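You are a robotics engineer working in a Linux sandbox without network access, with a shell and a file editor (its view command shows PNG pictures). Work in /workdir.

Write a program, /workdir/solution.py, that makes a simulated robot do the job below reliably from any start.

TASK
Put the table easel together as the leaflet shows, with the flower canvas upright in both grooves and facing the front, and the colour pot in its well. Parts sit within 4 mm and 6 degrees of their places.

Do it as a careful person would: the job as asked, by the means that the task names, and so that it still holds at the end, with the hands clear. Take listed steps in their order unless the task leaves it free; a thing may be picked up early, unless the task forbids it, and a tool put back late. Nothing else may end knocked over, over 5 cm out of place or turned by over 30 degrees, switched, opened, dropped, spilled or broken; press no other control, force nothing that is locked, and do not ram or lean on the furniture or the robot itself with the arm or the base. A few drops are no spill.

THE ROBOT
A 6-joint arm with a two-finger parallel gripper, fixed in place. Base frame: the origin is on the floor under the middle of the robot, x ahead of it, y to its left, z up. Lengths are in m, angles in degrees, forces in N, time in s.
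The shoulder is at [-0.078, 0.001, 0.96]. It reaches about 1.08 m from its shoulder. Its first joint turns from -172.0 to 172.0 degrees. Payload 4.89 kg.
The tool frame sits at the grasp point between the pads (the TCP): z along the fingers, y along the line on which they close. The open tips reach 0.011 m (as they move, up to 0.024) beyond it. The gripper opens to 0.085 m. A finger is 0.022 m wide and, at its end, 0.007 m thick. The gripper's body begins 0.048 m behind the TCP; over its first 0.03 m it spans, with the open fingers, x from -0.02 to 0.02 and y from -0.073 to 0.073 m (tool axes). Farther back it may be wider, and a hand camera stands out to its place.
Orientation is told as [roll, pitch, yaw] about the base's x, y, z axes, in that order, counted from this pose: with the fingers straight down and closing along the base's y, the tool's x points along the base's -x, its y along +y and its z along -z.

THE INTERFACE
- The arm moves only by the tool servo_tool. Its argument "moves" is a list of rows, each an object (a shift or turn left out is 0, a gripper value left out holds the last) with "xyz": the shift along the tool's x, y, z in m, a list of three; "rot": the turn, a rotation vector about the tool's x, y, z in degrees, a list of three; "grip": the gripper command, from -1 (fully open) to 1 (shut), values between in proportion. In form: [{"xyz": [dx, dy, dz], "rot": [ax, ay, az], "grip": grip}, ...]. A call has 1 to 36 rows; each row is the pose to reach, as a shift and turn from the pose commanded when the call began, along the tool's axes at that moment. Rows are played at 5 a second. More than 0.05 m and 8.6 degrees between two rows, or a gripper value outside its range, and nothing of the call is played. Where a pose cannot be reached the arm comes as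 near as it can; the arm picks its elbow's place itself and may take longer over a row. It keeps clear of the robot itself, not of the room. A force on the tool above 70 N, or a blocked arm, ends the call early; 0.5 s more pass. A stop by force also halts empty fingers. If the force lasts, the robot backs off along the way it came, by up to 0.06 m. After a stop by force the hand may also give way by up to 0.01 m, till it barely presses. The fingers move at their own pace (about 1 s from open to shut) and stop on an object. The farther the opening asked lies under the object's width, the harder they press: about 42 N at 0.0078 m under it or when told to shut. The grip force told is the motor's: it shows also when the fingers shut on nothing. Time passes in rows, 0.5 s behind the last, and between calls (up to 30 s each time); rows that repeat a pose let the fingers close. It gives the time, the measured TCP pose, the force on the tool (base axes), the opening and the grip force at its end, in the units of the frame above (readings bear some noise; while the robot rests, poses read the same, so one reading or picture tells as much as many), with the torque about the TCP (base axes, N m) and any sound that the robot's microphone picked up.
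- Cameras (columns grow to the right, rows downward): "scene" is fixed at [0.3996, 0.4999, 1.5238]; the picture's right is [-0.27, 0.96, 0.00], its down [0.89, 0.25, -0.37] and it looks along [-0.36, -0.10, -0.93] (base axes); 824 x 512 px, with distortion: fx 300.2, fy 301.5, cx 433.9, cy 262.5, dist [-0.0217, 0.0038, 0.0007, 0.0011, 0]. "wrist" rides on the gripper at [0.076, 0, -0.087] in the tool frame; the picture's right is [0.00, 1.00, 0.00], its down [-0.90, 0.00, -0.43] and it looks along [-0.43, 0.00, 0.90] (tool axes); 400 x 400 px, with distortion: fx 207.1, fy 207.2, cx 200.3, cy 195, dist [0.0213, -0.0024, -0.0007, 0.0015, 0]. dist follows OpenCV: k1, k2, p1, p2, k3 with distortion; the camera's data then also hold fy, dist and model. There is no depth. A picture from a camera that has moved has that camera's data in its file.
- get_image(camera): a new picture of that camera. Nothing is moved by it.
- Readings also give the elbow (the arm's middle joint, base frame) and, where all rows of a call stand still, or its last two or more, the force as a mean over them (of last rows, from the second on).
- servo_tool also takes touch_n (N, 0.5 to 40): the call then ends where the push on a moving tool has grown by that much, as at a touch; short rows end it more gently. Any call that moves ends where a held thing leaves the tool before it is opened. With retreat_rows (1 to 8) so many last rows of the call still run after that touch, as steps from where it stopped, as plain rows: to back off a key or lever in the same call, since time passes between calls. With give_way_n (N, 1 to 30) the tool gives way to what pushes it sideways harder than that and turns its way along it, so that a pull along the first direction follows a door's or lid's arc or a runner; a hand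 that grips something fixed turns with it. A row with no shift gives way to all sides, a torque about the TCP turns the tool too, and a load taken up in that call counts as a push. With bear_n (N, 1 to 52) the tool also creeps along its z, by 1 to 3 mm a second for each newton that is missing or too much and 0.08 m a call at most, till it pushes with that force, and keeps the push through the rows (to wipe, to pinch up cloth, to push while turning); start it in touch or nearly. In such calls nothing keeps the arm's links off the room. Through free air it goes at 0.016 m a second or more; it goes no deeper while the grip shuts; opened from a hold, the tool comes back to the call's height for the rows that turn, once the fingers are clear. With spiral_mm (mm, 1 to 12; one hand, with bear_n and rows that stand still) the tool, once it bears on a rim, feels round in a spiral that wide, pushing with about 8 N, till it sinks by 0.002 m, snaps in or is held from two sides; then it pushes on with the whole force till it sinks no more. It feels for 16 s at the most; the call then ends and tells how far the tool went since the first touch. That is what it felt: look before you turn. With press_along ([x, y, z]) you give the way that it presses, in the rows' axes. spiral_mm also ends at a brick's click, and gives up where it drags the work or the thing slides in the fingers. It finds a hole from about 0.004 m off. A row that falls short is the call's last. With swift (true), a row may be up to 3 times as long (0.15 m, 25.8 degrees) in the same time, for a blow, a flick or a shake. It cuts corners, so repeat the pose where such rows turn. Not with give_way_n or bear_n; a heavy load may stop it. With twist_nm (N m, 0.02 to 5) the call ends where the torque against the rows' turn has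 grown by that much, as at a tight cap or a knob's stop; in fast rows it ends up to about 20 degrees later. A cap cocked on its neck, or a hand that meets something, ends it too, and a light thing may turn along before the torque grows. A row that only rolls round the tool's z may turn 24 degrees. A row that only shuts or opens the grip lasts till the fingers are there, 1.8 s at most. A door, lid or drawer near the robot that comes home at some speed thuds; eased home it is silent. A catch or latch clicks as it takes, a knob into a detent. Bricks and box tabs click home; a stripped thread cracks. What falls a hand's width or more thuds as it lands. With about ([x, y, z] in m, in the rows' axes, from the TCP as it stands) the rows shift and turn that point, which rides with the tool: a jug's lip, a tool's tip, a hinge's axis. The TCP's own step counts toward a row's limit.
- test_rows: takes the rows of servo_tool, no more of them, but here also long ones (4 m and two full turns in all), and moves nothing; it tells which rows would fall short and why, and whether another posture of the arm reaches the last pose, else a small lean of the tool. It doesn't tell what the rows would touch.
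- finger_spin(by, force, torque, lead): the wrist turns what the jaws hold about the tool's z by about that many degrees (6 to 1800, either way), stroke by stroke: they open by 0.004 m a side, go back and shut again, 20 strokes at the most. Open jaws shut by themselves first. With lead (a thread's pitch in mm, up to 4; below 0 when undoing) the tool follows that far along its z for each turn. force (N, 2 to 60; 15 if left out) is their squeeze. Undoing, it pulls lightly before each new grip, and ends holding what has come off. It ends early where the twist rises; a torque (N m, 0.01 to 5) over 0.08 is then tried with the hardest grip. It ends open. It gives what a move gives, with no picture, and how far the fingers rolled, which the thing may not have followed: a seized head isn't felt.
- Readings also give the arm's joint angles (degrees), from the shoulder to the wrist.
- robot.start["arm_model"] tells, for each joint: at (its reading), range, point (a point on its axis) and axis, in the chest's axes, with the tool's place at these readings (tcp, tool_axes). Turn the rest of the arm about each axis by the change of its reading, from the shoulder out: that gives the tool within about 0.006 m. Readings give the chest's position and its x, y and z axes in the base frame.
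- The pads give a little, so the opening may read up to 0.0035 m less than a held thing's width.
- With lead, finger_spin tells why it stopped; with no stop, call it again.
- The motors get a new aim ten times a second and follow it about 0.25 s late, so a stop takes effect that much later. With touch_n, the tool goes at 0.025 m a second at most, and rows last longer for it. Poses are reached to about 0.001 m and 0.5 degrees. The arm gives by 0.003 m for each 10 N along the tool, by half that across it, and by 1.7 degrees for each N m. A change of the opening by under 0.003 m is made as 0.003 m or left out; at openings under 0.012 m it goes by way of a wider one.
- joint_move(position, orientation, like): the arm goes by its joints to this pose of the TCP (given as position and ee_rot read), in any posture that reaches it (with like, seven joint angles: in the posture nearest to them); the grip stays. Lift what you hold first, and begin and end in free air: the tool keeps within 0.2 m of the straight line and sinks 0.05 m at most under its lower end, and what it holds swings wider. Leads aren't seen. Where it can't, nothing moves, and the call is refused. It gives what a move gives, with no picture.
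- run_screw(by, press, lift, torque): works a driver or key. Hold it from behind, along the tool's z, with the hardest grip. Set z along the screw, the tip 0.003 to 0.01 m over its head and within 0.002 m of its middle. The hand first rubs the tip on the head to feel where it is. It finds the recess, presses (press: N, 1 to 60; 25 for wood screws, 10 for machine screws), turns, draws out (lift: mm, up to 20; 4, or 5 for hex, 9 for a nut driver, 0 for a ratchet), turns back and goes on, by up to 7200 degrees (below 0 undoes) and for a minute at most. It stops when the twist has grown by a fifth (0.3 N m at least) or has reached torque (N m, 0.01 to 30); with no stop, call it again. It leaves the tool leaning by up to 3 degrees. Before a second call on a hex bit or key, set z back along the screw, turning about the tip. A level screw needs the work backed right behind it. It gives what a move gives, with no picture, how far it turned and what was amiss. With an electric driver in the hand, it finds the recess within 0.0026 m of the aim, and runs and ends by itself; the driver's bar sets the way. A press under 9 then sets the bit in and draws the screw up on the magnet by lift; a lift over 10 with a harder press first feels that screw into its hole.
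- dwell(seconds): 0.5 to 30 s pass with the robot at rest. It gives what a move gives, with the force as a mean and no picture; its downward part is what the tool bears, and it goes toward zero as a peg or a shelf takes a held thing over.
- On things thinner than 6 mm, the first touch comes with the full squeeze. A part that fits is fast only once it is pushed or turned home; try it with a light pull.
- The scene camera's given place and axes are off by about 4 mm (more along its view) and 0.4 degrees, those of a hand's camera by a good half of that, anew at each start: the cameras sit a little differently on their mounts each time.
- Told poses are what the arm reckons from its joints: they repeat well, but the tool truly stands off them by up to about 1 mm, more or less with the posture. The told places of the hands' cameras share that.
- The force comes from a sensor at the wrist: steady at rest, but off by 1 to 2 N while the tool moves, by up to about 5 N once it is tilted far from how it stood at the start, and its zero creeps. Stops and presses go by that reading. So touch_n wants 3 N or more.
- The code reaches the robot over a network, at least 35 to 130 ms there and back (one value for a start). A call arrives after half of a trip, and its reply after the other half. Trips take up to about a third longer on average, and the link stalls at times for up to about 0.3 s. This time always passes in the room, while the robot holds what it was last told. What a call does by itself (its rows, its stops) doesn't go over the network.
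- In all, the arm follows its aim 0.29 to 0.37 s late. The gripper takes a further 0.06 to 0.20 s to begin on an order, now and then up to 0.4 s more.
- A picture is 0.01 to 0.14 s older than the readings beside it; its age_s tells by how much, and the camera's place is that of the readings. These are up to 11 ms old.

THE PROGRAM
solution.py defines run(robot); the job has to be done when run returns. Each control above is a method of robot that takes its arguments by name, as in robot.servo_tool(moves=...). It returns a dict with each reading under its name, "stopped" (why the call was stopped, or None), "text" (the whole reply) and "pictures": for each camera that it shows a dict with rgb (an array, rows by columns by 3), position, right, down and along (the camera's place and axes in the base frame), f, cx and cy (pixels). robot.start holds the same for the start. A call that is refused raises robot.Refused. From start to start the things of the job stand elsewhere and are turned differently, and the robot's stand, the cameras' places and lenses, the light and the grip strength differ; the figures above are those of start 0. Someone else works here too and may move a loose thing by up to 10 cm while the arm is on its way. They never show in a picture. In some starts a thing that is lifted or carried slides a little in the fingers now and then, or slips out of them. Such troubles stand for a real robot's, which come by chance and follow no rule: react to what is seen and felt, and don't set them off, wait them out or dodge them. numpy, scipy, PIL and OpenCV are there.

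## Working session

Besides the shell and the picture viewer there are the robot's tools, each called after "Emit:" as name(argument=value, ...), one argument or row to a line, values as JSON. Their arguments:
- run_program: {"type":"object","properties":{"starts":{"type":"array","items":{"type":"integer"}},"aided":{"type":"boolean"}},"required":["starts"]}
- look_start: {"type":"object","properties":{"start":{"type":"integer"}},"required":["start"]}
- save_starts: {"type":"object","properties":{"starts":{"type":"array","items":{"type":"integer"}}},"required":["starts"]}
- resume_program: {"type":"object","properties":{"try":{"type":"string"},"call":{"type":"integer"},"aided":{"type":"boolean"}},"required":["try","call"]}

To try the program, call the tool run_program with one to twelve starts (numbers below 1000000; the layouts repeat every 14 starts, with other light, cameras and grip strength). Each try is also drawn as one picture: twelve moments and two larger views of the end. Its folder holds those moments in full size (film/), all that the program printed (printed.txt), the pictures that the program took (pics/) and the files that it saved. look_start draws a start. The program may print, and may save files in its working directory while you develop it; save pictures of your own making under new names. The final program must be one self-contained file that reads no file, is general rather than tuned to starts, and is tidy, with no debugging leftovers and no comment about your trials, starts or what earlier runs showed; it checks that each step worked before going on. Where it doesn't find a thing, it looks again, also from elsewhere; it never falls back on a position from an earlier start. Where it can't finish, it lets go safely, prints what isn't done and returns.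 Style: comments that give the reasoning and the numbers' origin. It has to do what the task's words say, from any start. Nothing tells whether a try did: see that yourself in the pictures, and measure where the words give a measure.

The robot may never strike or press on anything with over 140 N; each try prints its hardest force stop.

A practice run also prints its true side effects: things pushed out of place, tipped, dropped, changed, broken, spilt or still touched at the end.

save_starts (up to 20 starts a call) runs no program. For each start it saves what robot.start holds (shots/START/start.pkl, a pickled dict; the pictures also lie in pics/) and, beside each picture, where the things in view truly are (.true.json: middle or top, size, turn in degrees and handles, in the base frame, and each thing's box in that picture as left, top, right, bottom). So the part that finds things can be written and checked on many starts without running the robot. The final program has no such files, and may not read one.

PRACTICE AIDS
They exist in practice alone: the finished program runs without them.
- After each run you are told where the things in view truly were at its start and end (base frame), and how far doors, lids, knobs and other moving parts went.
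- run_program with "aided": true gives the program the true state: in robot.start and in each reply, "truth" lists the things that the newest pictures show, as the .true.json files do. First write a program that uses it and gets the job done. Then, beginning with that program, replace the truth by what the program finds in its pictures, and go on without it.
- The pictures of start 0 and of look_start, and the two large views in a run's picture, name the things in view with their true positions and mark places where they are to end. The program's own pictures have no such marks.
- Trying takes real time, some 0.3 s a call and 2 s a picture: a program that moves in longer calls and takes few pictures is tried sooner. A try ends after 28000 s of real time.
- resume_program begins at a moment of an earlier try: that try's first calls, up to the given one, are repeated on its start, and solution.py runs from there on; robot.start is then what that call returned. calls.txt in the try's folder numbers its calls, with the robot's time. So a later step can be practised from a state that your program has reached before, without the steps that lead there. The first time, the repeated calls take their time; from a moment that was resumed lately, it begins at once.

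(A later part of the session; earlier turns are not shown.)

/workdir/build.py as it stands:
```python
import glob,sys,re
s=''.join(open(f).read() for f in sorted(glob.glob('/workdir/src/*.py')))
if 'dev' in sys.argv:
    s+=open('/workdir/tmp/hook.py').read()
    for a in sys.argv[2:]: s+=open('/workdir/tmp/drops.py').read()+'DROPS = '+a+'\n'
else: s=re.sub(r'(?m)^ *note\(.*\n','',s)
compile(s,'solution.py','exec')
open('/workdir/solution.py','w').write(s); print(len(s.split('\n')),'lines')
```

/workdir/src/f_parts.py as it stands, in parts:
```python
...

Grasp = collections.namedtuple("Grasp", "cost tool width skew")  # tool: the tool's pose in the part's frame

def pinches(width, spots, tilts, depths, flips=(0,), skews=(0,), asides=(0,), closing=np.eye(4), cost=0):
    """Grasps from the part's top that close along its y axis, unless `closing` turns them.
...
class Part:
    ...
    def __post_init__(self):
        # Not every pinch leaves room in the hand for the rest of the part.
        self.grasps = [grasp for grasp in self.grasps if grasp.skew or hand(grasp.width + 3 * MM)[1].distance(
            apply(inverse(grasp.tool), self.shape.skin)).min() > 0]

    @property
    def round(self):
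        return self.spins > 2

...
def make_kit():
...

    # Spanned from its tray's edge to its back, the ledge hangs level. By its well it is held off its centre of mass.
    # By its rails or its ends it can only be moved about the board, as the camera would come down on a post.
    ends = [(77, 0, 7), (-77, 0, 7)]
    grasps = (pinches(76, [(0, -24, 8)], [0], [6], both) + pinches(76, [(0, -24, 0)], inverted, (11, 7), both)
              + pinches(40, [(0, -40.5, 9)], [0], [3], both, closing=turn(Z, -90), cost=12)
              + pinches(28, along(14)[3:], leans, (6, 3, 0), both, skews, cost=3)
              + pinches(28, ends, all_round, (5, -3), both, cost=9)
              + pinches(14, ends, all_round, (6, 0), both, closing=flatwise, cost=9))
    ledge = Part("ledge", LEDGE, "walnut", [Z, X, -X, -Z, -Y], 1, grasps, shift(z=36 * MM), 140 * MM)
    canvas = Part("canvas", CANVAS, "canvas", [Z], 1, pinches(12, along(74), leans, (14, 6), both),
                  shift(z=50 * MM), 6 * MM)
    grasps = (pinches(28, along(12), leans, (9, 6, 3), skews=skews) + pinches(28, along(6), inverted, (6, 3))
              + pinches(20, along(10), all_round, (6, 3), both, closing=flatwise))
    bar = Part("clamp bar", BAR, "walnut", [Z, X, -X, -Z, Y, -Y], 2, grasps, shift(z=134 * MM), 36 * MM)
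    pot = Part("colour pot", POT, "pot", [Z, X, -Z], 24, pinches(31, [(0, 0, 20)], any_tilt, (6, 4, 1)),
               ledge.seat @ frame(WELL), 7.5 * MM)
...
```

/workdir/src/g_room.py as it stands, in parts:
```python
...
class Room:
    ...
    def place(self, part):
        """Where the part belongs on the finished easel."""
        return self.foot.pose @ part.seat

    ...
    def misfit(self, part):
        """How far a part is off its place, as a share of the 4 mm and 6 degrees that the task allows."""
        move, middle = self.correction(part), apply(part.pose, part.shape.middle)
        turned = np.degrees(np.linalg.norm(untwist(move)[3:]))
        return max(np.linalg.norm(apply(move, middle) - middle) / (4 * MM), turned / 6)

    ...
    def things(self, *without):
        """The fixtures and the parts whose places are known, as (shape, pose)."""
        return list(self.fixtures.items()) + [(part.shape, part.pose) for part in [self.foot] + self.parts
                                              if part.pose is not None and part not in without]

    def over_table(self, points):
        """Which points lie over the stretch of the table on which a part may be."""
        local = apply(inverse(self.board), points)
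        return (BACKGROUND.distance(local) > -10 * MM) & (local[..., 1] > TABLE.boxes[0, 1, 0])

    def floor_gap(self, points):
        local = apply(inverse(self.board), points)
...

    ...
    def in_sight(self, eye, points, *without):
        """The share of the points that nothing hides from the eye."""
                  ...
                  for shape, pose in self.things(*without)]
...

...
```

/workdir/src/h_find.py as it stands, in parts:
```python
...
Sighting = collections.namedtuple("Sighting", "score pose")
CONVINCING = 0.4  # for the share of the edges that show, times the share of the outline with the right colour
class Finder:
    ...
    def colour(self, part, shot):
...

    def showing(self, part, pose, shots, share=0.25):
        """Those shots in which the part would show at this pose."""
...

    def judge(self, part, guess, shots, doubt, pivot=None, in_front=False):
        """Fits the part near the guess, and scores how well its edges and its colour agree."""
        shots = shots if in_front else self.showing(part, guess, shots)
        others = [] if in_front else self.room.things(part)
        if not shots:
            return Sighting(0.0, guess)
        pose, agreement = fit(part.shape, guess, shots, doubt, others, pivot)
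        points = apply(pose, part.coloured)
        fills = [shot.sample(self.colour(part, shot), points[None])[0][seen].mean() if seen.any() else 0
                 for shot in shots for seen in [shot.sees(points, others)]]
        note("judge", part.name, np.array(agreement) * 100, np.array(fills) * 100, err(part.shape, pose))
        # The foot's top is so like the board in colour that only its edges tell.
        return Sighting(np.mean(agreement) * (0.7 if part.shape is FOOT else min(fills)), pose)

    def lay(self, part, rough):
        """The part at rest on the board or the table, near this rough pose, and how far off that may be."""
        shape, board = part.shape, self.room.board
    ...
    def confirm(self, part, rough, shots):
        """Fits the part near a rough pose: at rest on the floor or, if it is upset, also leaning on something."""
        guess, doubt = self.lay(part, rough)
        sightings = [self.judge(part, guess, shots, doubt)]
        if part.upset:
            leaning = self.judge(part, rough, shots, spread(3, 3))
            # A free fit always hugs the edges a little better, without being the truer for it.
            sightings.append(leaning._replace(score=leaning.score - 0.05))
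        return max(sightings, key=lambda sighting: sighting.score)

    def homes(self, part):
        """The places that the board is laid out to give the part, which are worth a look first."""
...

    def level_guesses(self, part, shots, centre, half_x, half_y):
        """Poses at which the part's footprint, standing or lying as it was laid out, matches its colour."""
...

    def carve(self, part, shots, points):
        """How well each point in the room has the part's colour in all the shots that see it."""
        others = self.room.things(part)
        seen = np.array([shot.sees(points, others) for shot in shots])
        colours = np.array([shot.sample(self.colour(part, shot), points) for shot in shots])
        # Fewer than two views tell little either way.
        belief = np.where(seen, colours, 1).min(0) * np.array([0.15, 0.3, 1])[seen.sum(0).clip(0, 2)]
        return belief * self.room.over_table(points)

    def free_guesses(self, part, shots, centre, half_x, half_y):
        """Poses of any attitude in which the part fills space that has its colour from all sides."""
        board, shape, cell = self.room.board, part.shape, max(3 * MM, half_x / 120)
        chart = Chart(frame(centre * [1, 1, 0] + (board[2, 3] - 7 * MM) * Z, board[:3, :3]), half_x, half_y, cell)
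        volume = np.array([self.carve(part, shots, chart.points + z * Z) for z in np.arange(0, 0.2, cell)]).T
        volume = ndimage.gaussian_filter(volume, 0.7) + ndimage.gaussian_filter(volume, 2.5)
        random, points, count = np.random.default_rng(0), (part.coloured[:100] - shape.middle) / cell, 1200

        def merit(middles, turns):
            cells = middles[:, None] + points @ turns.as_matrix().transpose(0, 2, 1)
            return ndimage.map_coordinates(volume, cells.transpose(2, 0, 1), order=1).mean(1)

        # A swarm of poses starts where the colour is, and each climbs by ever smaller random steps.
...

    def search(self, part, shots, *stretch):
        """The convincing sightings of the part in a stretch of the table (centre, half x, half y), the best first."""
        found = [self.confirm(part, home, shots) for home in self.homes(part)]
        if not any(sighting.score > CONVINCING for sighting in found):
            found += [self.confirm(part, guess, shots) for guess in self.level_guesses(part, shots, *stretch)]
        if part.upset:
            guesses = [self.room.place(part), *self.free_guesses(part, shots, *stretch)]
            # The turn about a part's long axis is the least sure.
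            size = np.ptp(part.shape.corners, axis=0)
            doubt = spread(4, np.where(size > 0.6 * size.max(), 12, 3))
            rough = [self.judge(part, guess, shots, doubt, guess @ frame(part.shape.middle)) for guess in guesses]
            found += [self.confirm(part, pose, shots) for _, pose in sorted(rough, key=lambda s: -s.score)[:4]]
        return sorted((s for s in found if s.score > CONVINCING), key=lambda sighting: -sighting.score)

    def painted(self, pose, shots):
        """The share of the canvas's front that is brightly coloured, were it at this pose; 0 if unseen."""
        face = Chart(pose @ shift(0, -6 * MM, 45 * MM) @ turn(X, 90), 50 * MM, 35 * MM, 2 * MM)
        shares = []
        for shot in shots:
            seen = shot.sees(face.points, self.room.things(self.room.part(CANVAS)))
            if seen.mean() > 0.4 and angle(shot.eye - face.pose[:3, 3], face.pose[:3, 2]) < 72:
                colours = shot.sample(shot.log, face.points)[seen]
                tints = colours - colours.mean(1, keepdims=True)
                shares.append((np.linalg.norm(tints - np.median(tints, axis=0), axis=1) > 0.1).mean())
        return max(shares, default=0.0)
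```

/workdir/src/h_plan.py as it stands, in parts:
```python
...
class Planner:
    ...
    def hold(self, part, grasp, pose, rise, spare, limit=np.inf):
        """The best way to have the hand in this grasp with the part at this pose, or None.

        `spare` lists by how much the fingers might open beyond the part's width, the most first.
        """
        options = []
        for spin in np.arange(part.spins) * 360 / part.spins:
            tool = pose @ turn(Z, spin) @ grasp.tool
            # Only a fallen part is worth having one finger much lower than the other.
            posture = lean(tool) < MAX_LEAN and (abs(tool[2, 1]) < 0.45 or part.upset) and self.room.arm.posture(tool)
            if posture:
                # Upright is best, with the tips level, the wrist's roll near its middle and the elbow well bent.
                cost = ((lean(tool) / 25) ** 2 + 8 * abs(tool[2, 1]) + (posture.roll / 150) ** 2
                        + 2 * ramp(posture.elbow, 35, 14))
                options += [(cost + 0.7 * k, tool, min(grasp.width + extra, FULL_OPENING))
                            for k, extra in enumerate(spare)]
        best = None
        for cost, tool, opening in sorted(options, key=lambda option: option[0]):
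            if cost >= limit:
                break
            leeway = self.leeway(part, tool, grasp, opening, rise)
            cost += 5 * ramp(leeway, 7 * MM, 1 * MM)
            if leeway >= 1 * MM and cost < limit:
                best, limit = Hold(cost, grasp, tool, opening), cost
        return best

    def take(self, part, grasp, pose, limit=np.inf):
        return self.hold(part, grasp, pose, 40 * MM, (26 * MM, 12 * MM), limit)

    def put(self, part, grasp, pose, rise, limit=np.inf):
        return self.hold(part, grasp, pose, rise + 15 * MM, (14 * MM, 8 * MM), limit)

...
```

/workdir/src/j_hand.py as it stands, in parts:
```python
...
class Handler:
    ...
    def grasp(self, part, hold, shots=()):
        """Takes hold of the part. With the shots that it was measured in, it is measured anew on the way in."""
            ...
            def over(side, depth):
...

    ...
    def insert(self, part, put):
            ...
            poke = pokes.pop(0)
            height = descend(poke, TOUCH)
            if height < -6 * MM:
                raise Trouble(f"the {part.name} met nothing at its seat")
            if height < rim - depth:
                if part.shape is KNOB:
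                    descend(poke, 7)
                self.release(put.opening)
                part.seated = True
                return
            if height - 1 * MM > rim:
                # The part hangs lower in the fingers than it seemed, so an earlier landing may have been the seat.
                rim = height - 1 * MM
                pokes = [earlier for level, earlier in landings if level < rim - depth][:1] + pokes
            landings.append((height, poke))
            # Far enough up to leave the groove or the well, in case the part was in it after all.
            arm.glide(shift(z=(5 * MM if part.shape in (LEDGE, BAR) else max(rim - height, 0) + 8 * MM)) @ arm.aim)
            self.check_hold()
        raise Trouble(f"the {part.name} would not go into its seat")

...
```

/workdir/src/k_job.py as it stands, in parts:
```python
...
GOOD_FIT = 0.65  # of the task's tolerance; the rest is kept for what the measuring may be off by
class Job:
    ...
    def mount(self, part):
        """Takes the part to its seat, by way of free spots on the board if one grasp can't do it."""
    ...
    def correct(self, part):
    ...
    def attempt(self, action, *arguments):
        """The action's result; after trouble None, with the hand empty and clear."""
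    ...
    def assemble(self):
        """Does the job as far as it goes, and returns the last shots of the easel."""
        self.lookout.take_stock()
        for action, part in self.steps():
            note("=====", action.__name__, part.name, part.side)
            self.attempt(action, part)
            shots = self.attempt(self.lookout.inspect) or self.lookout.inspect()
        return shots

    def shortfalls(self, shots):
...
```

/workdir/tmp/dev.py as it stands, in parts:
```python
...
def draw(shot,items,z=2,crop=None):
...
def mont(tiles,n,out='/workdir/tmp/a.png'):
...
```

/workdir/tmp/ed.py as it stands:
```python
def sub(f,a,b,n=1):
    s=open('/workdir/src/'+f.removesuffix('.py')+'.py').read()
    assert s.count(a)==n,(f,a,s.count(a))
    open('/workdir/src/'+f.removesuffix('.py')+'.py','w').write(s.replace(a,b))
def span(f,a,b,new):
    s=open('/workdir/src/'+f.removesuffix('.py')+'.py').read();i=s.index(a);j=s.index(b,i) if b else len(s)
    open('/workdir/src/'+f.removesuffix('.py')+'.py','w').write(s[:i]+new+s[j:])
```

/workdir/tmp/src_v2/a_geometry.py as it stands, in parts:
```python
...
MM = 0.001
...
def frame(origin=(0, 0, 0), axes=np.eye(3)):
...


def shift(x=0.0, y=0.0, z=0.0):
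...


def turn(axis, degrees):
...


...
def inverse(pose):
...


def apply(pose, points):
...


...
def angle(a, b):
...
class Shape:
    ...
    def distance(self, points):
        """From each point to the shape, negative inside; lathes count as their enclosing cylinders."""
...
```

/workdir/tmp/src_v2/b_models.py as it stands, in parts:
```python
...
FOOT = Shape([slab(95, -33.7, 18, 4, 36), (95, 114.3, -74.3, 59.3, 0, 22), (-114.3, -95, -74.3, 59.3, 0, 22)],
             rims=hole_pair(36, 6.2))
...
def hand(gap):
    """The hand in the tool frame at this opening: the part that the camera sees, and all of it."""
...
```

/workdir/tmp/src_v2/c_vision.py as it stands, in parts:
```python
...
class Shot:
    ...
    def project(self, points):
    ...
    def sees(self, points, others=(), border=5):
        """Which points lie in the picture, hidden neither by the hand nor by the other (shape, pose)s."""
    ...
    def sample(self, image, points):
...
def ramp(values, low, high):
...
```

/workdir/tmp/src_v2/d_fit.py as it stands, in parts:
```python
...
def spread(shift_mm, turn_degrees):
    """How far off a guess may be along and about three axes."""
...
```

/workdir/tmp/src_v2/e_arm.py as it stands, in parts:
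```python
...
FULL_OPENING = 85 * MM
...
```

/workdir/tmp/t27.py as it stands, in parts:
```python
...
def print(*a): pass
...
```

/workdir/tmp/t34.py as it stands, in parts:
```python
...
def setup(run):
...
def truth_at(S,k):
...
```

```bash
cd /workdir && sed -n '753,759p;801,823p' runs/021_start5/trace.txt | grep -v "^   #" | cut -c1-150; echo ...; sed -n '861,883p' runs/021_start5/trace.txt | grep -v "^   #" | cut -c1-150; echo ...; sed -n '884,$p' runs/021_start5/trace.txt | grep -E "judge foot|====|Trouble" | head -14 | cut -c1-150
```

```text
judge foot [63.  57.3] [52.3 51. ] at [446.2 539.5 765.8] tilt 0.2 yaw -0.4 ERR [ 1.2  0.5 -1.2] true tilt 0 yaw 0.0
judge right post [85.2 86.2] [64.5 94.6] at [518.3 546.5 839. ] tilt 0.2 yaw -0.4 ERR [ 0.3 -0.5 -1. ] true tilt 0 yaw -14.0
misfit right post 0.10 [0.  0.4 0.1]
judge left post [88.1 75.1] [87.2 51. ] at [374.2 546.9 839.1] tilt 0.4 yaw -0.4 ERR [ 0.2 -0.1 -0.9] true tilt 0 yaw -13.0
misfit left post 0.09 [ 0.  -0.3  0.2]
judge ledge [67.4 71.2] [98.2 98.4] at [446.7 523.  794.1] tilt 0.3 yaw -0.2 ERR [ 0.7 -0.  -0.9] true tilt 0 yaw 0.0
misfit ledge 0.17 [0.6 0.1 0.3]
judge foot [58.7 62.7] [50.  50.3] at [445.1 540.3 765.8] tilt 0.2 yaw 0.5 ERR [ 0.1  1.3 -1.2] true tilt 0 yaw 0.0
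judge right post [61.3 80.4] [29.7 95.1] at [517.8 547.6 839.2] tilt 1.0 yaw 0.5 ERR [-0.2  0.6 -0.8] true tilt 0 yaw -14.0
judge left post [82.4 71.7] [89.2 28.3] at [373.7 546.9 839. ] tilt 0.4 yaw 0.5 ERR [-0.3 -0.1 -1. ] true tilt 0 yaw -13.0
judge ledge [74.7 72.1] [98.2 99.6] at [446.8 523.3 794.5] tilt 0.6 yaw 0.1 ERR [ 0.8  0.3 -0.5] true tilt 0 yaw 0.0
misfit ledge 0.44 [ 1.6 -0.5  0.7]
judge canvas [87.7 89.9] [90.1 90.7] at [446.  546.8 843.6] tilt 0.2 yaw -0.2 ERR [ 0.  -0.2 -0.4] true tilt 0 yaw 0.0
misfit canvas 0.37 [ 1.1 -0.7  0.8]
judge foot [66.  64.2] [50.9 45.8] at [445.7 539.1 765.8] tilt 0.2 yaw -0.1 ERR [ 0.7  0.1 -1.2] true tilt 0 yaw 0.0
judge right post [78.7 89.6] [16.9 96.3] at [518.1 546.2 839.2] tilt 0.4 yaw -0.1 ERR [ 0.1 -0.8 -0.8] true tilt 0 yaw -14.0
judge left post [90.  84.5] [91.1  6. ] at [374.2 546.5 839.2] tilt 0.2 yaw -0.1 ERR [ 0.2 -0.5 -0.8] true tilt 0 yaw -13.0
judge foot [67.7 62.4] [56.4 55.7] at [445.6 541.  765.8] tilt 0.2 yaw 0.3 ERR [ 0.6  2.  -1.2] true tilt 0 yaw 0.0
judge right post [87.2 89.6] [70.4 90.3] at [518.3 547.9 838.8] tilt 0.9 yaw 0.3 ERR [ 0.3  0.9 -1.2] true tilt 0 yaw -14.0
misfit right post 0.26 [ 0.7 -0.7 -0.1]
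judge left post [79.7 82.3] [83.5 55.4] at [373.9 547.8 838.9] tilt 0.4 yaw 0.3 ERR [-0.1  0.8 -1.1] true tilt 0 yaw -13.0
misfit left post 0.10 [ 0.4 -0.1  0.1]
...
judge foot [57.7 50. ] [43.5 31.2] at [446.1 540.2 765.8] tilt 0.2 yaw 0.5 ERR [ 1.1  1.2 -1.2] true tilt 0 yaw 0.0
judge right post [80.  77.1] [29.  95.2] at [518.2 547.4 839. ] tilt 0.8 yaw 0.5 ERR [ 0.2  0.4 -1. ] true tilt 0 yaw -13.0
judge left post [83.8 76.7] [88.1 24.7] at [374.1 546.9 838.8] tilt 0.1 yaw 0.5 ERR [ 0.1 -0.1 -1.2] true tilt 0 yaw -13.0
judge ledge [69.9 65.9] [96.5 98.6] at [447.1 523.3 794. ] tilt 0.7 yaw 0.1 ERR [ 1.1  0.3 -1. ] true tilt 0 yaw 0.0
misfit ledge 0.24 [ 0.9 -0.3  0.2]
judge canvas [89.6 90.2] [90.  89.7] at [446.4 546.4 843.4] tilt 0.2 yaw -0.0 ERR [ 0.4  0.4 -0.6] true tilt 0 yaw 0.0
misfit canvas 0.32 [ 0.4 -1.1  0.6]
judge foot [62.5 58.4] [39.8 27.6] at [445.6 540.4 765.8] tilt 0.2 yaw 0.6 ERR [ 0.6  1.4 -1.2] true tilt 0 yaw 0.0
judge right post [68.  75.1] [13.  95.1] at [517.8 547.1 839. ] tilt 1.2 yaw 0.6 ERR [-0.2  0.1 -1. ] true tilt 0 yaw -13.0
judge left post [92.4 83.2] [89.7  4. ] at [373.8 546.6 839.3] tilt 0.3 yaw 0.6 ERR [-0.2 -0.4 -0.7] true tilt 0 yaw -13.0
judge foot [60.4 59.3] [44.6 35.1] at [445.4 541.7 765.8] tilt 0.2 yaw 0.2 ERR [ 0.4  2.7 -1.2] true tilt 0 yaw 0.0
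judge right post [87.  86.4] [67.4 88.8] at [518.  547.9 838.9] tilt 1.2 yaw 0.2 ERR [ 0.   0.9 -1.1] true tilt 0 yaw -13.0
misfit right post 0.34 [ 0.7 -1.2  0. ]
judge left post [81.2 90.6] [82.  47.1] at [373.6 548.  839. ] tilt 0.8 yaw 0.2 ERR [-0.4  1.  -1. ] true tilt 0 yaw -13.0
misfit left post 0.19 [ 0.3 -0.7  0.2]
...
===== mount clamp bar 0
!! Trouble: the fingers did not get the clamp bar.
judge foot [48.4 45. ] [68.8 69.6] at [446.2 515.7 766. ] tilt 0.1 yaw -0.5 ERR [  1.2 -23.3  -1. ] true tilt 0 yaw 0.0
judge foot [38.6] [42.] at [554.6 514.1 765.8] tilt 0.1 yaw 1.1 ERR [109.6 -24.9  -1.2] true tilt 0 yaw 0.0
judge foot [66.2] [34.8] at [445.4 539.5 765.8] tilt 0.2 yaw -0.1 ERR [ 0.4  0.5 -1.2] true tilt 0 yaw 0.0
judge foot [69.8] [66.9] at [445.7 540.4 765.8] tilt 0.2 yaw -0.4 ERR [ 0.7  1.4 -1.2] true tilt 0 yaw 0.0
===== mount clamp bar 0
!! Trouble: the fingers did not get the clamp bar.
judge foot [40.3 43.2] [75.4 70.9] at [443.4 514.5 765.6] tilt 0.3 yaw 3.7 ERR [ -1.6 -24.5  -1.4] true tilt 0 yaw 0.0
judge foot [40.3] [41.] at [541.8 511.4 765.7] tilt 0.0 yaw -0.7 ERR [ 96.8 -27.6  -1.3] true tilt 0 yaw 0.0
judge foot [40.2 41.8] [49.5 54. ] at [427.2 512.4 765.1] tilt 0.1 yaw -178.9 ERR [-17.8 -26.6  -1.9] true tilt 0 yaw 0.0
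judge foot [41.5] [30.5] at [395.7 512.2 765.6] tilt 0.1 yaw -179.6 ERR [-49.3 -26.8  -1.4] true tilt 0 yaw 0.0
judge foot [46.6 50.1] [77.1 71.4] at [445.3 514.  765.3] tilt 0.2 yaw 1.4 ERR [  0.3 -25.   -1.7] true tilt 0 yaw 0.0
judge foot [36.1 33.7] [57.7 57.1] at [478.2 514.3 765.9] tilt 0.1 yaw -1.3 ERR [ 33.2 -24.7  -1.1] true tilt 0 yaw 0.0
```

```bash
cd /workdir && cat src/c_vision.py; sed -n '796,800p' runs/021_start5/trace.txt | cut -c1-60
```

```text
# ----------------------------------------------------------------------------
# Pictures
# ----------------------------------------------------------------------------

def camera_frame(picture):
    axes = np.array([picture["right"], picture["down"], picture["along"]]).T
    return frame(picture["position"], Rotation.from_matrix(axes).as_matrix())


class Shot:
    """A picture freed of its lens distortion, with the place it was taken from."""

    def __init__(self, picture, camera, tool=None, gap=None):
        self.camera, self.tool, self.gap = camera, tool, gap
        self.focal = np.array([picture["f"], picture.get("fy", picture["f"])])
        self.centre = np.array([picture["cx"], picture["cy"]])
        self.size = np.array(picture["rgb"].shape[1::-1])
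        matrix = np.array([[self.focal[0], 0, self.centre[0]], [0, self.focal[1], self.centre[1]], [0, 0, 1]])
        maps = cv2.initUndistortRectifyMap(matrix, np.array(picture.get("dist", np.zeros(5))), None, matrix,
                                           tuple(self.size), cv2.CV_32FC1)
        self.rgb = cv2.remap(np.asarray(picture["rgb"], np.float32), *maps, cv2.INTER_CUBIC,
                             borderMode=cv2.BORDER_REPLICATE).clip(0, 255)
        # In logarithms, brightness and colour cast are mere offsets.
        self.log = np.log(cv2.GaussianBlur(self.rgb, (0, 0), 0.7) + 6)
        self.masks = {}  # material: its likeness in each pixel, once worked out

    @property
    def eye(self):
        return self.camera[:3, 3]

    def project(self, points):
        local = apply(inverse(self.camera), points)
        return local[..., :2] / np.maximum(local[..., 2:], 1e-4) * self.focal + self.centre

    def sees(self, points, others=(), border=5):
        """Which points lie in the picture, hidden neither by the hand nor by the other (shape, pose)s."""
        pixels = self.project(points)
        seen = ((pixels > border) & (pixels < self.size - 1 - border)).all(-1)
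        covers = [(shape, pose, -0.7 * MM) for shape, pose in others]
        if self.tool is not None:
            covers.append((hand(self.gap)[0], self.tool, 1 * MM))
        for shape, pose, margin in covers:
            back = inverse(pose)
            seen[seen] = ~shape.hides(apply(back, points[seen]), apply(back, self.eye), margin)
        return seen

    def sample(self, image, points):
        pixels = self.project(points).clip(-1, 1e4).astype(np.float32)
        return cv2.remap(image, pixels[..., 0], pixels[..., 1], cv2.INTER_LINEAR, borderMode=cv2.BORDER_REPLICATE)


def ramp(values, low, high):
    return np.clip((values - low) / (high - low), 0, 1).astype(np.float32)


def warmth(shot):
    """Red over blue: about 0.7 higher on the pine board than on the grey table or the floor."""
    warm = shot.log[..., 0] - shot.log[..., 2]
    return ramp(warm - np.percentile(warm[shot.log[..., 1] > np.log(60)], 25), 0.15, 0.5)


def board_colour(shots, board):
    points = Chart(board, 0.3, 0.13, 0.01).points
    return np.median(np.vstack([shot.sample(shot.log, points)[shot.sees(points)] for shot in shots]), axis=0)


def likeness(shot, white_point, material):
    """How much each pixel looks like the material (0 to 1), judged against the board's colour.

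    Typical (red, blue, light) from hand-camera pictures: board (0, 0, 0), table (-0.25, 0.37, -0.2),
    beech (0.13, -0.13, -0.45), walnut (0.15, 0.03, -0.7), knob (0.95, 0.3, -1.1),
    pot lid (-0.16, 0.32, -0.8), canvas (-0.09, 0.22, -0.15).
    """
    colour = shot.log - white_point
    light = colour[..., 1]
    red, blue = colour[..., 0] - light, colour[..., 2] - light
    scarlet = ramp(red, 0.4, 0.65)
    off_line = red + 0.62 * blue  # the board, the table and their blends all have this near 0
    if material == "red":
        return scarlet
    if material == "walnut":
        return ramp(off_line, 0.06, 0.12) * ramp(blue, 0.34, 0.24) * ramp(light, -0.15, -0.4) * (1 - scarlet)
    if material == "beech":
        return ramp(blue, -0.02, -0.08) * ramp(off_line, 0.16, 0.1)
    if material == "pot":
        return ramp(blue, 0.1, 0.22) * ramp(red, -0.24, -0.2) * ramp(light, -0.2, -0.5) * (1 - scarlet)
    return ramp(blue, 0.06, 0.14) * ramp(red, -0.23, -0.18) * ramp(light, -0.9, -0.6)


# ----------------------------------------------------------------------------
# Coarse search: pictures are laid flat on a level plane and matched with footprints
# ----------------------------------------------------------------------------

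class Chart:
    """A level grid of square cells round the origin of a frame."""

    def __init__(self, pose, half_x, half_y, cell):
        self.pose, self.cell = pose, cell
        xs, ys = (np.arange(-round(half / cell), round(half / cell) + 1) * cell for half in (half_x, half_y))
        self.local = np.stack([*np.meshgrid(xs, ys), np.zeros((len(ys), len(xs)))], -1)
        self.points = apply(pose, self.local)

    def paint(self, shots, feature, others=()):
        """The feature's mean over the shots in each cell, and the number of shots that see the cell."""
        total, count = np.zeros((2, *self.points.shape[:2]), np.float32)
        for shot in shots:
            seen = shot.sees(self.points, others)
            total += seen * shot.sample(feature(shot), self.points)
            count += seen
        return total / np.maximum(count, 1), count

    def match(self, values, known, footprint, radius, band, yaws):
        """The best score in each cell, and its yaw: how much more of the feature lies on the
        footprint than in a band round it. Unseen cells count for half a miss."""
        stamp = Chart(np.eye(4), radius + band, radius + band, self.cell).local
        best, best_yaw = np.full(values.shape, -np.inf), np.zeros(values.shape)
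        signed = np.where(known, values - 0.5, 0).astype(np.float32)
        for yaw in yaws:
            inside = footprint(apply(turn(Z, -yaw), stamp))
            around = ~inside & (ndimage.distance_transform_edt(~inside) * self.cell <= band)
            kernel = inside / inside.sum() - around / around.sum()
            score = cv2.filter2D(signed, -1, kernel.astype(np.float32), borderType=cv2.BORDER_CONSTANT)
            best_yaw[score > best] = yaw
            best = np.maximum(best, score)
        return best, best_yaw

    def peaks(self, score, yaw, count, spacing):
        """The highest local maxima as (score, pose)."""
        top = np.argwhere(score == ndimage.maximum_filter(score, 2 * round(spacing / self.cell) + 1))
        top = sorted(map(tuple, top), key=lambda cell: -score[cell])[:count]
        return [(score[cell], self.pose @ frame(self.local[cell]) @ turn(Z, yaw[cell])) for cell in top]


def guess_board(shots):
    """The likeliest place of the work board within the arm's reach, as (score, pose)."""
    chart = Chart(shift(z=USUAL_BOARD_HEIGHT), 1.2, 1.2, 0.01)
    values, count = chart.paint(shots, warmth)
    score, yaw = chart.match(values, count > 0, lambda points: BOARD.distance(points - 4 * MM * Z) < 0,
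                             BOARD.radius, 0.025, range(0, 180, 3))
    score, pose = chart.peaks(score, yaw, 1, 0.1)[0]
    # The board is laid out for whoever stands in front of it.
    return score, pose if pose[:2, 1] @ pose[:2, 3] > 0 else pose @ turn(Z, 180)
   #262 servo t=682.8 n=15  p=[0.3847, 0.4601, 0.988] r=[-0.
   #263 servo t=684.5 n=1 grip p=[0.3848, 0.4601, 0.988] r=[
   #264 picture 104
   #265 servo t=689.2 n=18  p=[0.5072, 0.4594, 0.9879] r=[0.
   #266 picture 105
```

```bash
cd /workdir && cat > tmp/e1.py <<'EOF'
exec(open('/workdir/tmp/ed.py').read())
sub('f_parts','''        # Not every pinch leaves room in the hand for the rest of the part.
        self.grasps = [grasp for grasp in self.grasps if grasp.skew or hand(grasp.width + 3 * MM)[1].distance(
            apply(inverse(grasp.tool), self.shape.skin)).min() > 0]
''','''        self.grasps = list(filter(self.fits_hand, self.grasps))

    def fits_hand(self, grasp):
        """Whether the grasp leaves room for the rest of the part, with the fingers open and nearly shut on it."""
        skin = apply(inverse(grasp.tool), self.shape.skin)
        return all(hand(min(grasp.width + spare, FULL_OPENING))[1].distance(skin).min() > 0.5 * MM
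                   for spare in SPARE_TO_TAKE + (3 * MM,) * (not grasp.skew))
''')
sub('f_parts','''Grasp = collections.namedtuple(''','''# By how much the fingers may open beyond a part's width, the best first.
SPARE_TO_TAKE = (26 * MM, 12 * MM)
SPARE_TO_PUT = (14 * MM, 8 * MM)

Grasp = collections.namedtuple(''')
sub('f_parts','pinches(14, ends, all_round, (6, 0), both','pinches(14, ends, all_round, (6, 0, -6), both')
sub('h_plan','(26 * MM, 12 * MM)','SPARE_TO_TAKE')
sub('h_plan','(14 * MM, 8 * MM)','SPARE_TO_PUT',2)
sub('h_plan','''        """The best way to have the hand in this grasp with the part at this pose, or None.

        `spare` lists by how much the fingers might open beyond the part's width, the most first.
        """
''','''        """The best way to have the hand in this grasp with the part at this pose, or None."""
''')
sub('h_plan','''            cost += 5 * ramp(leeway, 7 * MM, 1 * MM)
''','''            # The camera has to see how the part sits in the fingers.
            sight = self.room.in_sight(apply(tool, self.room.arm.mount[:3, 3]), apply(pose, part.shape.core), part)
            cost += 5 * ramp(leeway, 7 * MM, 1 * MM) + 15 * ramp(sight, 0.7, 0.3)
''')
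sub('h_find','''        # The foot's top is so like the board in colour that only its edges tell.
        return Sighting(np.mean(agreement) * (0.7 if part.shape is FOOT else min(fills)), pose)
''','''        # The foot's top is so like the board in colour that only its edges tell.
        # On the easel a post may look bleached from one side, where it is seen against the canvas.
        fill = 0.7 if part.shape is FOOT else np.mean(fills) if part.seated else min(fills)
        return Sighting(np.mean(agreement) * fill, pose)
''')
sub('h_find','''        shots = shots if in_front else self.showing(part, guess, shots)
''','''        # The ledge covers most of the foot.
        shots = shots if in_front else self.showing(part, guess, shots, 0.1 if part.shape is FOOT else 0.25)
''')
sub('h_find','''        return max(sightings, key=lambda sighting: sighting.score)
''','''        score, pose = max(sightings, key=lambda sighting: sighting.score)
        sunk = max(0, -self.room.floor_gap(apply(pose, part.shape.corners)))
        return Sighting(score, shift(z=sunk) @ pose)
''')
sub('k_job','''                part.seated = True
                if self.room.misfit(part) > GOOD_FIT:
                    self.correct(part)
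                return
''','''                part.seated = True
                self.correct(part)  # what has merely fallen in may not be home
                return
''')
sub('k_job','''            self.attempt(action, part)
''','''            self.attempt(action, part)
            if part.pose is None:  # if it has fallen on the easel unseen, it spoils the measuring
                self.attempt(self.lookout.locate, part)
''')
EOF
python3 tmp/e1.py; cat > tmp/t36.py <<'EOF'
# free search on logged pictures: run part-name pic,pic,...
exec(open('tmp/t34.py').read().split("if __name__")[0])
def case(run,name,pics,show=False):
    arm,room,S,F=setup(run);part=[p for p in room.parts if p.name.endswith(name)][0];part.upset=True
    shots=[S[k-2] for k in pics]
    t=fill(room,truth_at(S,pics[1]-2),part)
    t0=time.time();found=F.search(part,shots,np.array(t['centre']),.24,.24)
    print(run,name,t['tilt'],'%.0fs'%(time.time()-t0),[('%.2f'%s.score,(apply(s.pose,part.shape.middle)-t['centre'])*1000,int(angle(s.pose[:3,2],Z))) for s in found[:4]])
    return part,shots,found,F,room,t
if __name__=='__main__':
    part,shots,found,F,room,t=case(sys.argv[1],sys.argv[2],eval(sys.argv[3]))
    mont([draw(s,[(part.shape,f.pose) for f in found[:1]],1) for s in shots]+[(F.colour(part,s)*255).astype(np.uint8) for s in shots],len(shots))
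EOF
grep -n "picture 12[2-9]" runs/021_start5/trace.txt | tr '\n' ' '; python3 tmp/t36.py 021_start5 bar 126,127,128,129
```

```text
878:   #305 picture 122 886:   #307 picture 123 888:   #309 picture 124 890:   #311 picture 125 932:   #313 picture 126 934:   #315 picture 127 936:   #317 picture 128 938:   #319 picture 129 021_start5 bar 157 15s [('0.49', array([-28. ,   3.6,  12.6]), 109), ('0.49', array([-27.9,   3.6,  12.6]), 109), ('0.47', array([-34.8,   3.6,  15.5]), 109), ('0.46', array([-35.6,   6.4,  14.3]), 118)]
```

```bash
cd /workdir && cat > tmp/e1.py <<'EOF'
exec(open('/workdir/tmp/ed.py').read())
span('h_find','    def carve(self','    def free_guesses','''    def unexplained(self, part, shot):
        """The part's colour in the shot, toned down where a known part of the same material accounts for it."""
        known = np.zeros(shot.rgb.shape[:2], np.uint8)
        for other in [self.room.foot] + self.room.parts:
            if other is not part and other.material == part.material and other.pose is not None:
                for hull in other.shape.hulls:
                    pixels = shot.project(apply(other.pose, hull)).clip(-1e4, 1e4)
                    cv2.fillConvexPoly(known, cv2.convexHull(pixels.round().astype(np.int32)), 1)
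        return self.colour(part, shot) * np.where(ndimage.maximum_filter(known, 5), np.float32(0.4), 1)

    def carve(self, part, shots, layers):
        """How well each point, in layers of a grid, has the part's colour in all the shots that see it."""
        others, masks = self.room.things(part), [self.unexplained(part, shot) for shot in shots]
        for points in layers:
            seen = np.array([shot.sees(points, others) for shot in shots])
            colours = np.array([shot.sample(mask, points) for shot, mask in zip(shots, masks)])
            belief = (np.where(seen, colours, 1).min(0) + (seen * colours).sum(0) / np.maximum(seen.sum(0), 1)
                      * (np.where(seen, colours, 1).min(0) > 0.2)) / 2
            # Fewer than two views tell little either way.
            yield np.where(seen.sum(0) > 1, belief, 0.15 + 0.15 * belief) * self.room.over_table(points)

''')
sub('h_find','''np.array([self.carve(part, shots, chart.points + z * Z) for z in np.arange(0, 0.2, cell)]).T''','''np.array(list(self.carve(part, shots, (chart.points + z * Z for z in np.arange(0, 0.2, cell))))).T''')
EOF
python3 tmp/e1.py; python3 tmp/t36.py 021_start5 bar 126,127,128,129;  python3 tmp/t36.py 021_start5 bar 123,124,125
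```

```text
021_start5 bar 157 17s [('0.57', array([-0. ,  0.3, -1. ]), 156), ('0.57', array([-0. ,  0.3, -1. ]), 156), ('0.50', array([-15.3,   2.4,   9.5]), 70), ('0.47', array([1.7, 1.4, 4. ]), 70)]
021_start5 bar 157 14s [('0.69', array([ 0.2,  0.2, -0.9]), 156), ('0.62', array([-1.7,  1.9, -5.6]), 23), ('0.62', array([-1.7,  1.9, -5.6]), 22), ('0.62', array([-1.7,  2. , -5.6]), 23)]
```

```bash
cd /workdir && cat > tmp/e1.py <<'EOF'
exec(open('/workdir/tmp/ed.py').read())
span('h_find','            belief = (np.where','    def free_guesses','''            # Fewer than two views tell little either way.
            belief = np.where(seen, colours, 1).min(0) * np.array([0.15, 0.3, 1])[seen.sum(0).clip(0, 2)]
            yield belief * self.room.over_table(points)

''')
EOF
python3 tmp/e1.py; python3 tmp/t36.py 021_start5 bar 126,127,128,129;  python3 tmp/t36.py 021_start5 bar 123,124,125; python3 tmp/t9.py | cut -c1-330 | sed -e 's/| post c0.0 l0\/0 o26//g'
```

```text
021_start5 bar 157 14s [('0.49', array([-18. ,   2.2,  11.2]), 70), ('0.48', array([1.6, 2. , 2.8]), 70), ('0.48', array([ 0.1, -0.8, -0.1]), 159), ('0.47', array([ 0.3, -1. ,  0.8]), 92)]
021_start5 bar 157 13s [('0.69', array([ 0.2,  0.2, -0.9]), 156), ('0.69', array([ 0.2,  0.2, -0.9]), 156), ('0.49', array([-0.5,  0.9,  1.5]), 89), ('0.46', array([ -4. ,   6.2, -33. ]), 0)]
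start0   | edge c4.3 l0/0 o9 | nvas VIA[100. -90.] c4.2 l29/29 o26 c0.2 l0/0 o26 3s |  bar c0.2 l0/0 o26 | knob c0.8 l0/0 o26 | knob c1.5 l0/0 o26 2s |  pot c2.1 l0/0 o26 2s
start15   | edge c4.4 l0/0 o9 | nvas c0.7 l0/0 o26 |  bar c0.1 l0/0 o26 | knob c0.8 l0/0 o26 | knob c2.3 l14/14 o26 3s |  pot c2.2 l0/0 o26 2s
start16   | edge c4.4 l0/0 o9 | nvas c1.5 l14/14 o26 |  bar VIA[200. -90.] c14.4 l21/23 o12 skew18 c0.1 l0/0 o26 | knob c0.8 l0/0 o26 | knob VIA[-200.  -10.] c0.8 l15/15 o26 c8.1 l44/45 o26 15s |  pot c2.1 l0/0 o26 2s
start17   | edge c4.8 l0/0 o9 | nvas c2.0 l14/14 o26 |  bar c1.2 l0/0 o26 | knob c0.8 l0/0 o26 | knob c0.8 l0/0 o26 |  pot c2.1 l0/0 o26 2s
start18   | edge c4.3 l0/0 o9 | nvas c2.5 l14/14 o26 |  bar c0.2 l0/0 o26 | knob c0.8 l0/0 o26 | knob c0.8 l0/0 o26 |  pot c2.1 l0/0 o26 2s
start47   | edge c5.3 l0/0 o9 | nvas c0.7 l0/0 o26 |  bar c0.3 l0/0 o26 | knob c0.8 l0/0 o26 | knob c0.8 l0/0 o26 |  pot c2.1 l0/0 o26 2s
start20   | edge c5.0 l0/0 o9 | nvas c0.7 l0/0 o26 |  bar c0.1 l0/0 o26 | knob c9.9 l44/45 o26 5s | knob c0.8 l0/0 o26 |  pot c2.1 l0/0 o26 2s
start21   | edge c4.3 l0/0 o9 | nvas c0.7 l0/0 o26 |  bar c0.1 l0/0 o26 | knob c0.8 l0/0 o26 | knob c1.5 l0/0 o26 |  pot c2.1 l0/0 o26 2s
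start22   | edge c5.4 l0/0 o9 | nvas c1.4 l14/14 o26 |  bar c0.3 l0/0 o26 | knob c0.8 l0/0 o26 | knob VIA[-200.  -10.] c3.8 l15/15 o26 c8.2 l44/45 o26 23s |  pot c2.2 l0/0 o26 2s
start23   | edge c4.3 l0/0 o9 | nvas VIA[-100.  -90.] c4.9 l29/29 o26 c0.1 l0/0 o26 3s |  bar c0.1 l0/0 o26 | knob c0.8 l0/0 o26 | knob VIA[-200.  -10.] c5.5 l15/15 o26 c8.3 l44/45 o26 20s |  pot c2.1 l0/0 o26 2s
start24   | edge c4.3 l0/0 o9 | nvas VIA[100. -50.] c3.9 l29/29 o26 c1.0 l0/0 o26 3s |  bar c1.6 l0/0 o26 | knob c0.8 l0/0 o26 | knob c0.8 l0/0 o26 |  pot c2.1 l0/0 o26 2s
start25   | edge c4.3 l0/0 o9 | nvas c2.5 l14/14 o26 |  bar c0.6 l0/0 o26 | knob c0.8 l0/0 o26 | knob c0.8 l0/0 o26 |  pot c2.1 l0/0 o26 2s
start26   | edge c4.3 l0/0 o9 | nvas c1.4 l14/14 o26 |  bar c0.1 l0/0 o26 | knob c1.5 l0/0 o26 2s | knob c4.5 l14/14 o26 7s |  pot c2.1 l0/0 o26 2s
```

```bash
cd /workdir && cat > tmp/e1.py <<'EOF'
exec(open('/workdir/tmp/ed.py').read())
span('h_find','    def search(self','    def painted','''    def sift(self, part, guesses, shots):
        """The likeliest few of these guesses at a fallen part, or of their look-alikes turned over."""
        middle, size = frame(part.shape.middle), np.ptp(part.shape.corners, axis=0)
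        doubt = spread(4, np.where(size > 0.6 * size.max(), 12, 3))  # the turn about a long axis is the least sure
        for keep, turns in ((3, [0]), (4, [0, 90, 180, 270])):
            pivots = [guess @ middle @ turn(X, degrees) for guess in guesses for degrees in turns]
            sightings = [self.judge(part, pivot @ inverse(middle), shots, doubt, pivot) for pivot in pivots]
            guesses = [sighting.pose for sighting in sorted(sightings, key=lambda sighting: -sighting.score)[:keep]]
        return guesses

    def search(self, part, shots, *stretch):
        """The convincing sightings of the part in a stretch of the table (centre, half x, half y), the best first."""
        found = [self.confirm(part, home, shots) for home in self.homes(part)]
        if not any(sighting.score > CONVINCING for sighting in found):
            found += [self.confirm(part, guess, shots) for guess in self.level_guesses(part, shots, *stretch)]
        if part.upset:
            guesses = [self.room.place(part), *self.free_guesses(part, shots, *stretch)]
            found += [self.confirm(part, guess, shots) for guess in self.sift(part, guesses, shots)]
        return sorted((s for s in found if s.score > CONVINCING), key=lambda sighting: -sighting.score)

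''')
EOF
python3 tmp/e1.py; python3 tmp/t36.py 021_start5 bar 126,127,128,129;  python3 tmp/t36.py 021_start5 bar 123,124,125; python3 build.py dev '{"right post":1,"right knob":2,"left knob":2,"colour pot":2}'
```

```text
021_start5 bar 157 15s [('0.59', array([-0.6,  0.7, -2. ]), 25), ('0.57', array([-0. ,  0.3, -1. ]), 156), ('0.55', array([-22.7,   1.2,   7.3]), 24), ('0.52', array([-1.7,  1.9, -6.2]), 23)]
021_start5 bar 157 13s [('0.69', array([ 0.2,  0.2, -0.9]), 156), ('0.68', array([ 0.2,  0.2, -0.9]), 156), ('0.68', array([ 0.2,  0.2, -0.9]), 156), ('0.62', array([-1.7,  1.9, -5.6]), 22)]
2014 lines
```

Emit:
run_program(
  starts=[7,11,4,13],
  aided=true,
)

```text
start 7: the program ran to its end; ended at 371 s after 123 calls; force stops 0; side effects: none; picture: runs/022_start7/film.png
truly, at the start (base frame, m): easel post middle [0.305, 0.577, 0.834], turned 0.0 degrees; post knob middle [0.171, 0.406, 0.763], turned -36.0 degrees; easel post middle [0.235, 0.577, 0.834], turned 0.0 degrees; post knob middle [0.294, 0.54, 0.763], turned -15.0 degrees; easel ledge middle [0.295, 0.393, 0.759], turned 0.0 degrees; flower canvas middle [0.735, 0.552, 0.794], turned -90.0 degrees; clamp bar middle [0.749, 0.395, 0.759], turned 35.0 degrees; sealed colour pot middle [0.499, 0.379, 0.769], turned 16.0 degrees; easel work board middle [0.495, 0.487, 0.759], turned 0.0 degrees; easel foot middle [0.495, 0.539, 0.767], turned 0.0 degrees
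truly, at the end (base frame, m): easel post middle [0.567, 0.547, 0.84], turned 5.0 degrees; post knob middle [0.171, 0.406, 0.763], turned -36.0 degrees; easel post middle [0.235, 0.577, 0.834], turned 0.0 degrees; post knob middle [0.294, 0.54, 0.763], turned -15.0 degrees; easel ledge middle [0.295, 0.393, 0.759], turned 0.0 degrees; flower canvas middle [0.735, 0.552, 0.794], turned -90.0 degrees; clamp bar middle [0.749, 0.395, 0.759], turned 35.0 degrees; sealed colour pot middle [0.499, 0.379, 0.769], turned 16.0 degrees; easel foot middle [0.495, 0.539, 0.767], turned 0.0 degrees; easel work board middle [0.495, 0.487, 0.759], turned 0.0 degrees; painting shirt middle [0.436, 0.835, 0.776], its own corners (two of the hem, then the upper outer ends) [[0.44, 0.756, 0.745], [0.432, 0.828, 0.745], [0.534, 0.884, 0.745], [0.359, 0.78, 0.745]], the middle of its top edge [0.459, 0.919, 0.749], 21% lying open; washing tub middle [0.445, 0.832, 0.782], turned 0.0 degrees
Trouble: dropped.
Trouble: no grasp gets the right post to its seat.
Trouble: no grasp gets the right post to its seat.
Trouble: no grasp gets the right post to its seat.
Trouble: no grasp gets the right post to its seat.
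Trouble: no grasp gets the right post to its seat.
Not done: the easel lacks its right post, left post, ledge, canvas, clamp bar, right knob, left knob, colour pot.

start 11: the program ran to its end; ended at 4529 s after 1453 calls; force stops 0; side effects: none; picture: runs/022_start11/film.png
truly, at the start (base frame, m): easel post middle [0.355, 0.627, 0.834], turned 0.0 degrees; post knob middle [0.263, 0.673, 0.763], turned 171.0 degrees; easel post middle [0.285, 0.627, 0.834], turned 0.0 degrees; post knob middle [0.318, 0.582, 0.763], turned -80.0 degrees; easel ledge middle [0.345, 0.443, 0.759], turned 0.0 degrees; flower canvas middle [0.785, 0.602, 0.794], turned -90.0 degrees; clamp bar middle [0.836, 0.449, 0.759], turned -32.0 degrees; sealed colour pot middle [0.555, 0.449, 0.769], turned 74.0 degrees
truly, at the end (base frame, m): easel post middle [0.617, 0.597, 0.84], turned 57.0 degrees; post knob middle [0.365, 0.735, 0.754], turned 126.0 degrees; easel post middle [0.473, 0.598, 0.84], turned -13.0 degrees; post knob middle [0.318, 0.582, 0.763], turned -80.0 degrees; easel ledge middle [0.545, 0.574, 0.795], turned 0.0 degrees; flower canvas middle [0.546, 0.599, 0.844], turned 0.0 degrees; clamp bar middle [0.545, 0.599, 0.893], turned 0.0 degrees; sealed colour pot middle [0.555, 0.449, 0.769], turned 74.0 degrees; easel foot middle [0.545, 0.589, 0.767], turned 0.0 degrees; easel work board middle [0.545, 0.537, 0.759], turned 0.0 degrees; painting shirt middle [0.486, 0.885, 0.776], its own corners (two of the hem, then the upper outer ends) [[0.49, 0.806, 0.745], [0.482, 0.878, 0.745], [0.584, 0.934, 0.745], [0.409, 0.83, 0.745]], the middle of its top edge [0.509, 0.969, 0.749], 21% lying open; washing tub middle [0.495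, 0.882, 0.782], turned 0.0 degrees
Trouble: dropped.
Trouble: no grasp gets the right post to its seat.
Trouble: the right post is not to be found.
Trouble: no grasp gets the right post to its seat.
Trouble: dropped.
Trouble: the right knob is not to be found.
Trouble: the right knob is not to be found.
Trouble: the right knob is not to be found.
Trouble: the right knob is not to be found.
Trouble: the right knob is not to be found.
Trouble: the right knob is not to be found.
Trouble: the right knob is not to be found.
Trouble: the right knob is not to be found.
Trouble: the right knob is not to be found.
Trouble: the right knob is not to be found.
Trouble: the right knob is not to be found.
Not done: the easel lacks its right knob, left knob, colour pot.

start 4: the program ran to its end; ended at 1258 s after 486 calls; force stops 0; side effects: none; picture: runs/022_start4/film.png
truly, at the start (base frame, m): easel post middle [0.355, 0.627, 0.834], turned 0.0 degrees; post knob middle [0.159, 0.649, 0.754], turned 74.0 degrees; easel post middle [0.285, 0.627, 0.834], turned 0.0 degrees; post knob middle [0.327, 0.521, 0.763], turned 151.0 degrees; easel ledge middle [0.345, 0.443, 0.759], turned 0.0 degrees; flower canvas middle [0.785, 0.602, 0.794], turned -90.0 degrees; clamp bar middle [0.798, 0.447, 0.759], turned -33.0 degrees; sealed colour pot middle [0.545, 0.447, 0.769], turned 0.0 degrees; easel work board middle [0.545, 0.537, 0.759], turned 0.0 degrees; easel foot middle [0.545, 0.589, 0.767], turned 0.0 degrees
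truly, at the end (base frame, m): easel post middle [0.617, 0.597, 0.84], turned 9.0 degrees; post knob middle [0.473, 0.597, 0.925], turned -170.0 degrees; easel post middle [0.473, 0.597, 0.84], turned 0.0 degrees; post knob middle [0.617, 0.596, 0.925], turned 179.0 degrees; easel ledge middle [0.545, 0.572, 0.795], turned 0.0 degrees; flower canvas middle [0.546, 0.596, 0.844], turned 0.0 degrees; clamp bar middle [0.546, 0.596, 0.893], turned 0.0 degrees; sealed colour pot middle [0.545, 0.556, 0.81], turned 63.0 degrees; easel foot middle [0.545, 0.589, 0.767], turned 0.0 degrees; easel work board middle [0.545, 0.537, 0.759], turned 0.0 degrees; painting shirt middle [0.486, 0.885, 0.776], its own corners (two of the hem, then the upper outer ends) [[0.49, 0.806, 0.745], [0.482, 0.878, 0.745], [0.584, 0.934, 0.745], [0.409, 0.83, 0.745]], the middle of its top edge [0.509, 0.969, 0.749], 21% lying open
Trouble: dropped.
Trouble: no grasp gets the right post to its seat.
Trouble: no grasp gets the right post to its seat.
Trouble: dropped.
Trouble: stopped in row 3: the held thing left the tool; the commanded pose is now the measured one.
Trouble: the fingers did not get the right post.
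Trouble: the fingers did not get the right post.
Trouble: dropped.
Trouble: dropped.
Trouble: dropped.
Not done: the right post sits off its place.

start 13: the program ran to its end; ended at 2269 s after 711 calls; force stops 0; side effects: none; picture: runs/022_start13/film.png
truly, at the start (base frame, m): easel post middle [0.482, 0.617, 0.834], turned -45.0 degrees; post knob middle [0.313, 0.708, 0.754], turned -163.0 degrees; easel post middle [0.433, 0.666, 0.834], turned -45.0 degrees; post knob middle [0.578, 0.646, 0.754], turned -173.0 degrees; easel ledge middle [0.36, 0.464, 0.759], turned 124.0 degrees; flower canvas middle [0.769, 0.295, 0.794], turned -135.0 degrees; clamp bar middle [0.864, 0.27, 0.759], turned 53.0 degrees; sealed colour pot middle [0.489, 0.355, 0.769], turned -45.0 degrees; easel work board middle [0.553, 0.419, 0.759], turned -45.0 degrees; easel foot middle [0.59, 0.456, 0.767], turned -45.0 degrees
truly, at the end (base frame, m): easel post middle [0.647, 0.41, 0.84], turned -57.0 degrees; post knob middle [0.313, 0.708, 0.754], turned -163.0 degrees; easel post middle [0.544, 0.512, 0.84], turned -60.0 degrees; post knob middle [0.578, 0.646, 0.754], turned -173.0 degrees; easel ledge middle [0.579, 0.444, 0.795], turned -45.0 degrees; flower canvas middle [0.751, 0.357, 0.764], turned -110.0 degrees; clamp bar middle [0.864, 0.27, 0.759], turned 53.0 degrees; sealed colour pot middle [0.489, 0.355, 0.769], turned -45.0 degrees; easel foot middle [0.59, 0.456, 0.767], turned -45.0 degrees; easel work board middle [0.553, 0.419, 0.759], turned -45.0 degrees; painting shirt middle [0.757, 0.707, 0.776], its own corners (two of the hem, then the upper outer ends) [[0.704, 0.647, 0.745], [0.75, 0.704, 0.745], [0.862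, 0.672, 0.745], [0.664, 0.722, 0.745]], the middle of its top edge [0.833, 0.75, 0.749], 21% lying open; washing tub middle [0.762, 0.698, 0.782], turned -45.0 degrees
truly, parts that move: white kit box right side turns from 90 (shut) to 0 (open) degrees: 0 at the start, 0 to 0 on the way, 0 at the end; white kit box right back ear turns from 90 (shut) to 0 (open) degrees: 0 at the start, 0 to 0 on the way, 0 at the end; white kit box right front ear turns from 90 (shut) to 0 (open) degrees: -0 at the start, -0 to -0 on the way, -0 at the end; white kit box right lid wing turns from 90 (shut) to 0 (open) degrees: 0 at the start, 0 to 0 on the way, 0 at the end
Trouble: dropped.
Trouble: no grasp gets the right post to its seat.
Trouble: no grasp gets the right post to its seat.
Trouble: the right post is no longer where it was.
Trouble: the ledge did not come up.
Trouble: stopped in row 13: the held thing left the tool; the commanded pose is now the measured one.
Trouble: stopped in row 16: the held thing left the tool; the commanded pose is now the measured one.
Trouble: the canvas shows no flowers on either side.
Trouble: the canvas is not to be found.
Trouble: the canvas shows no flowers on either side.
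Trouble: the canvas shows no flowers on either side.
Trouble: the canvas shows no flowers on either side.
Not done: the easel lacks its canvas, clamp bar, right knob, left knob, colour pot.
```

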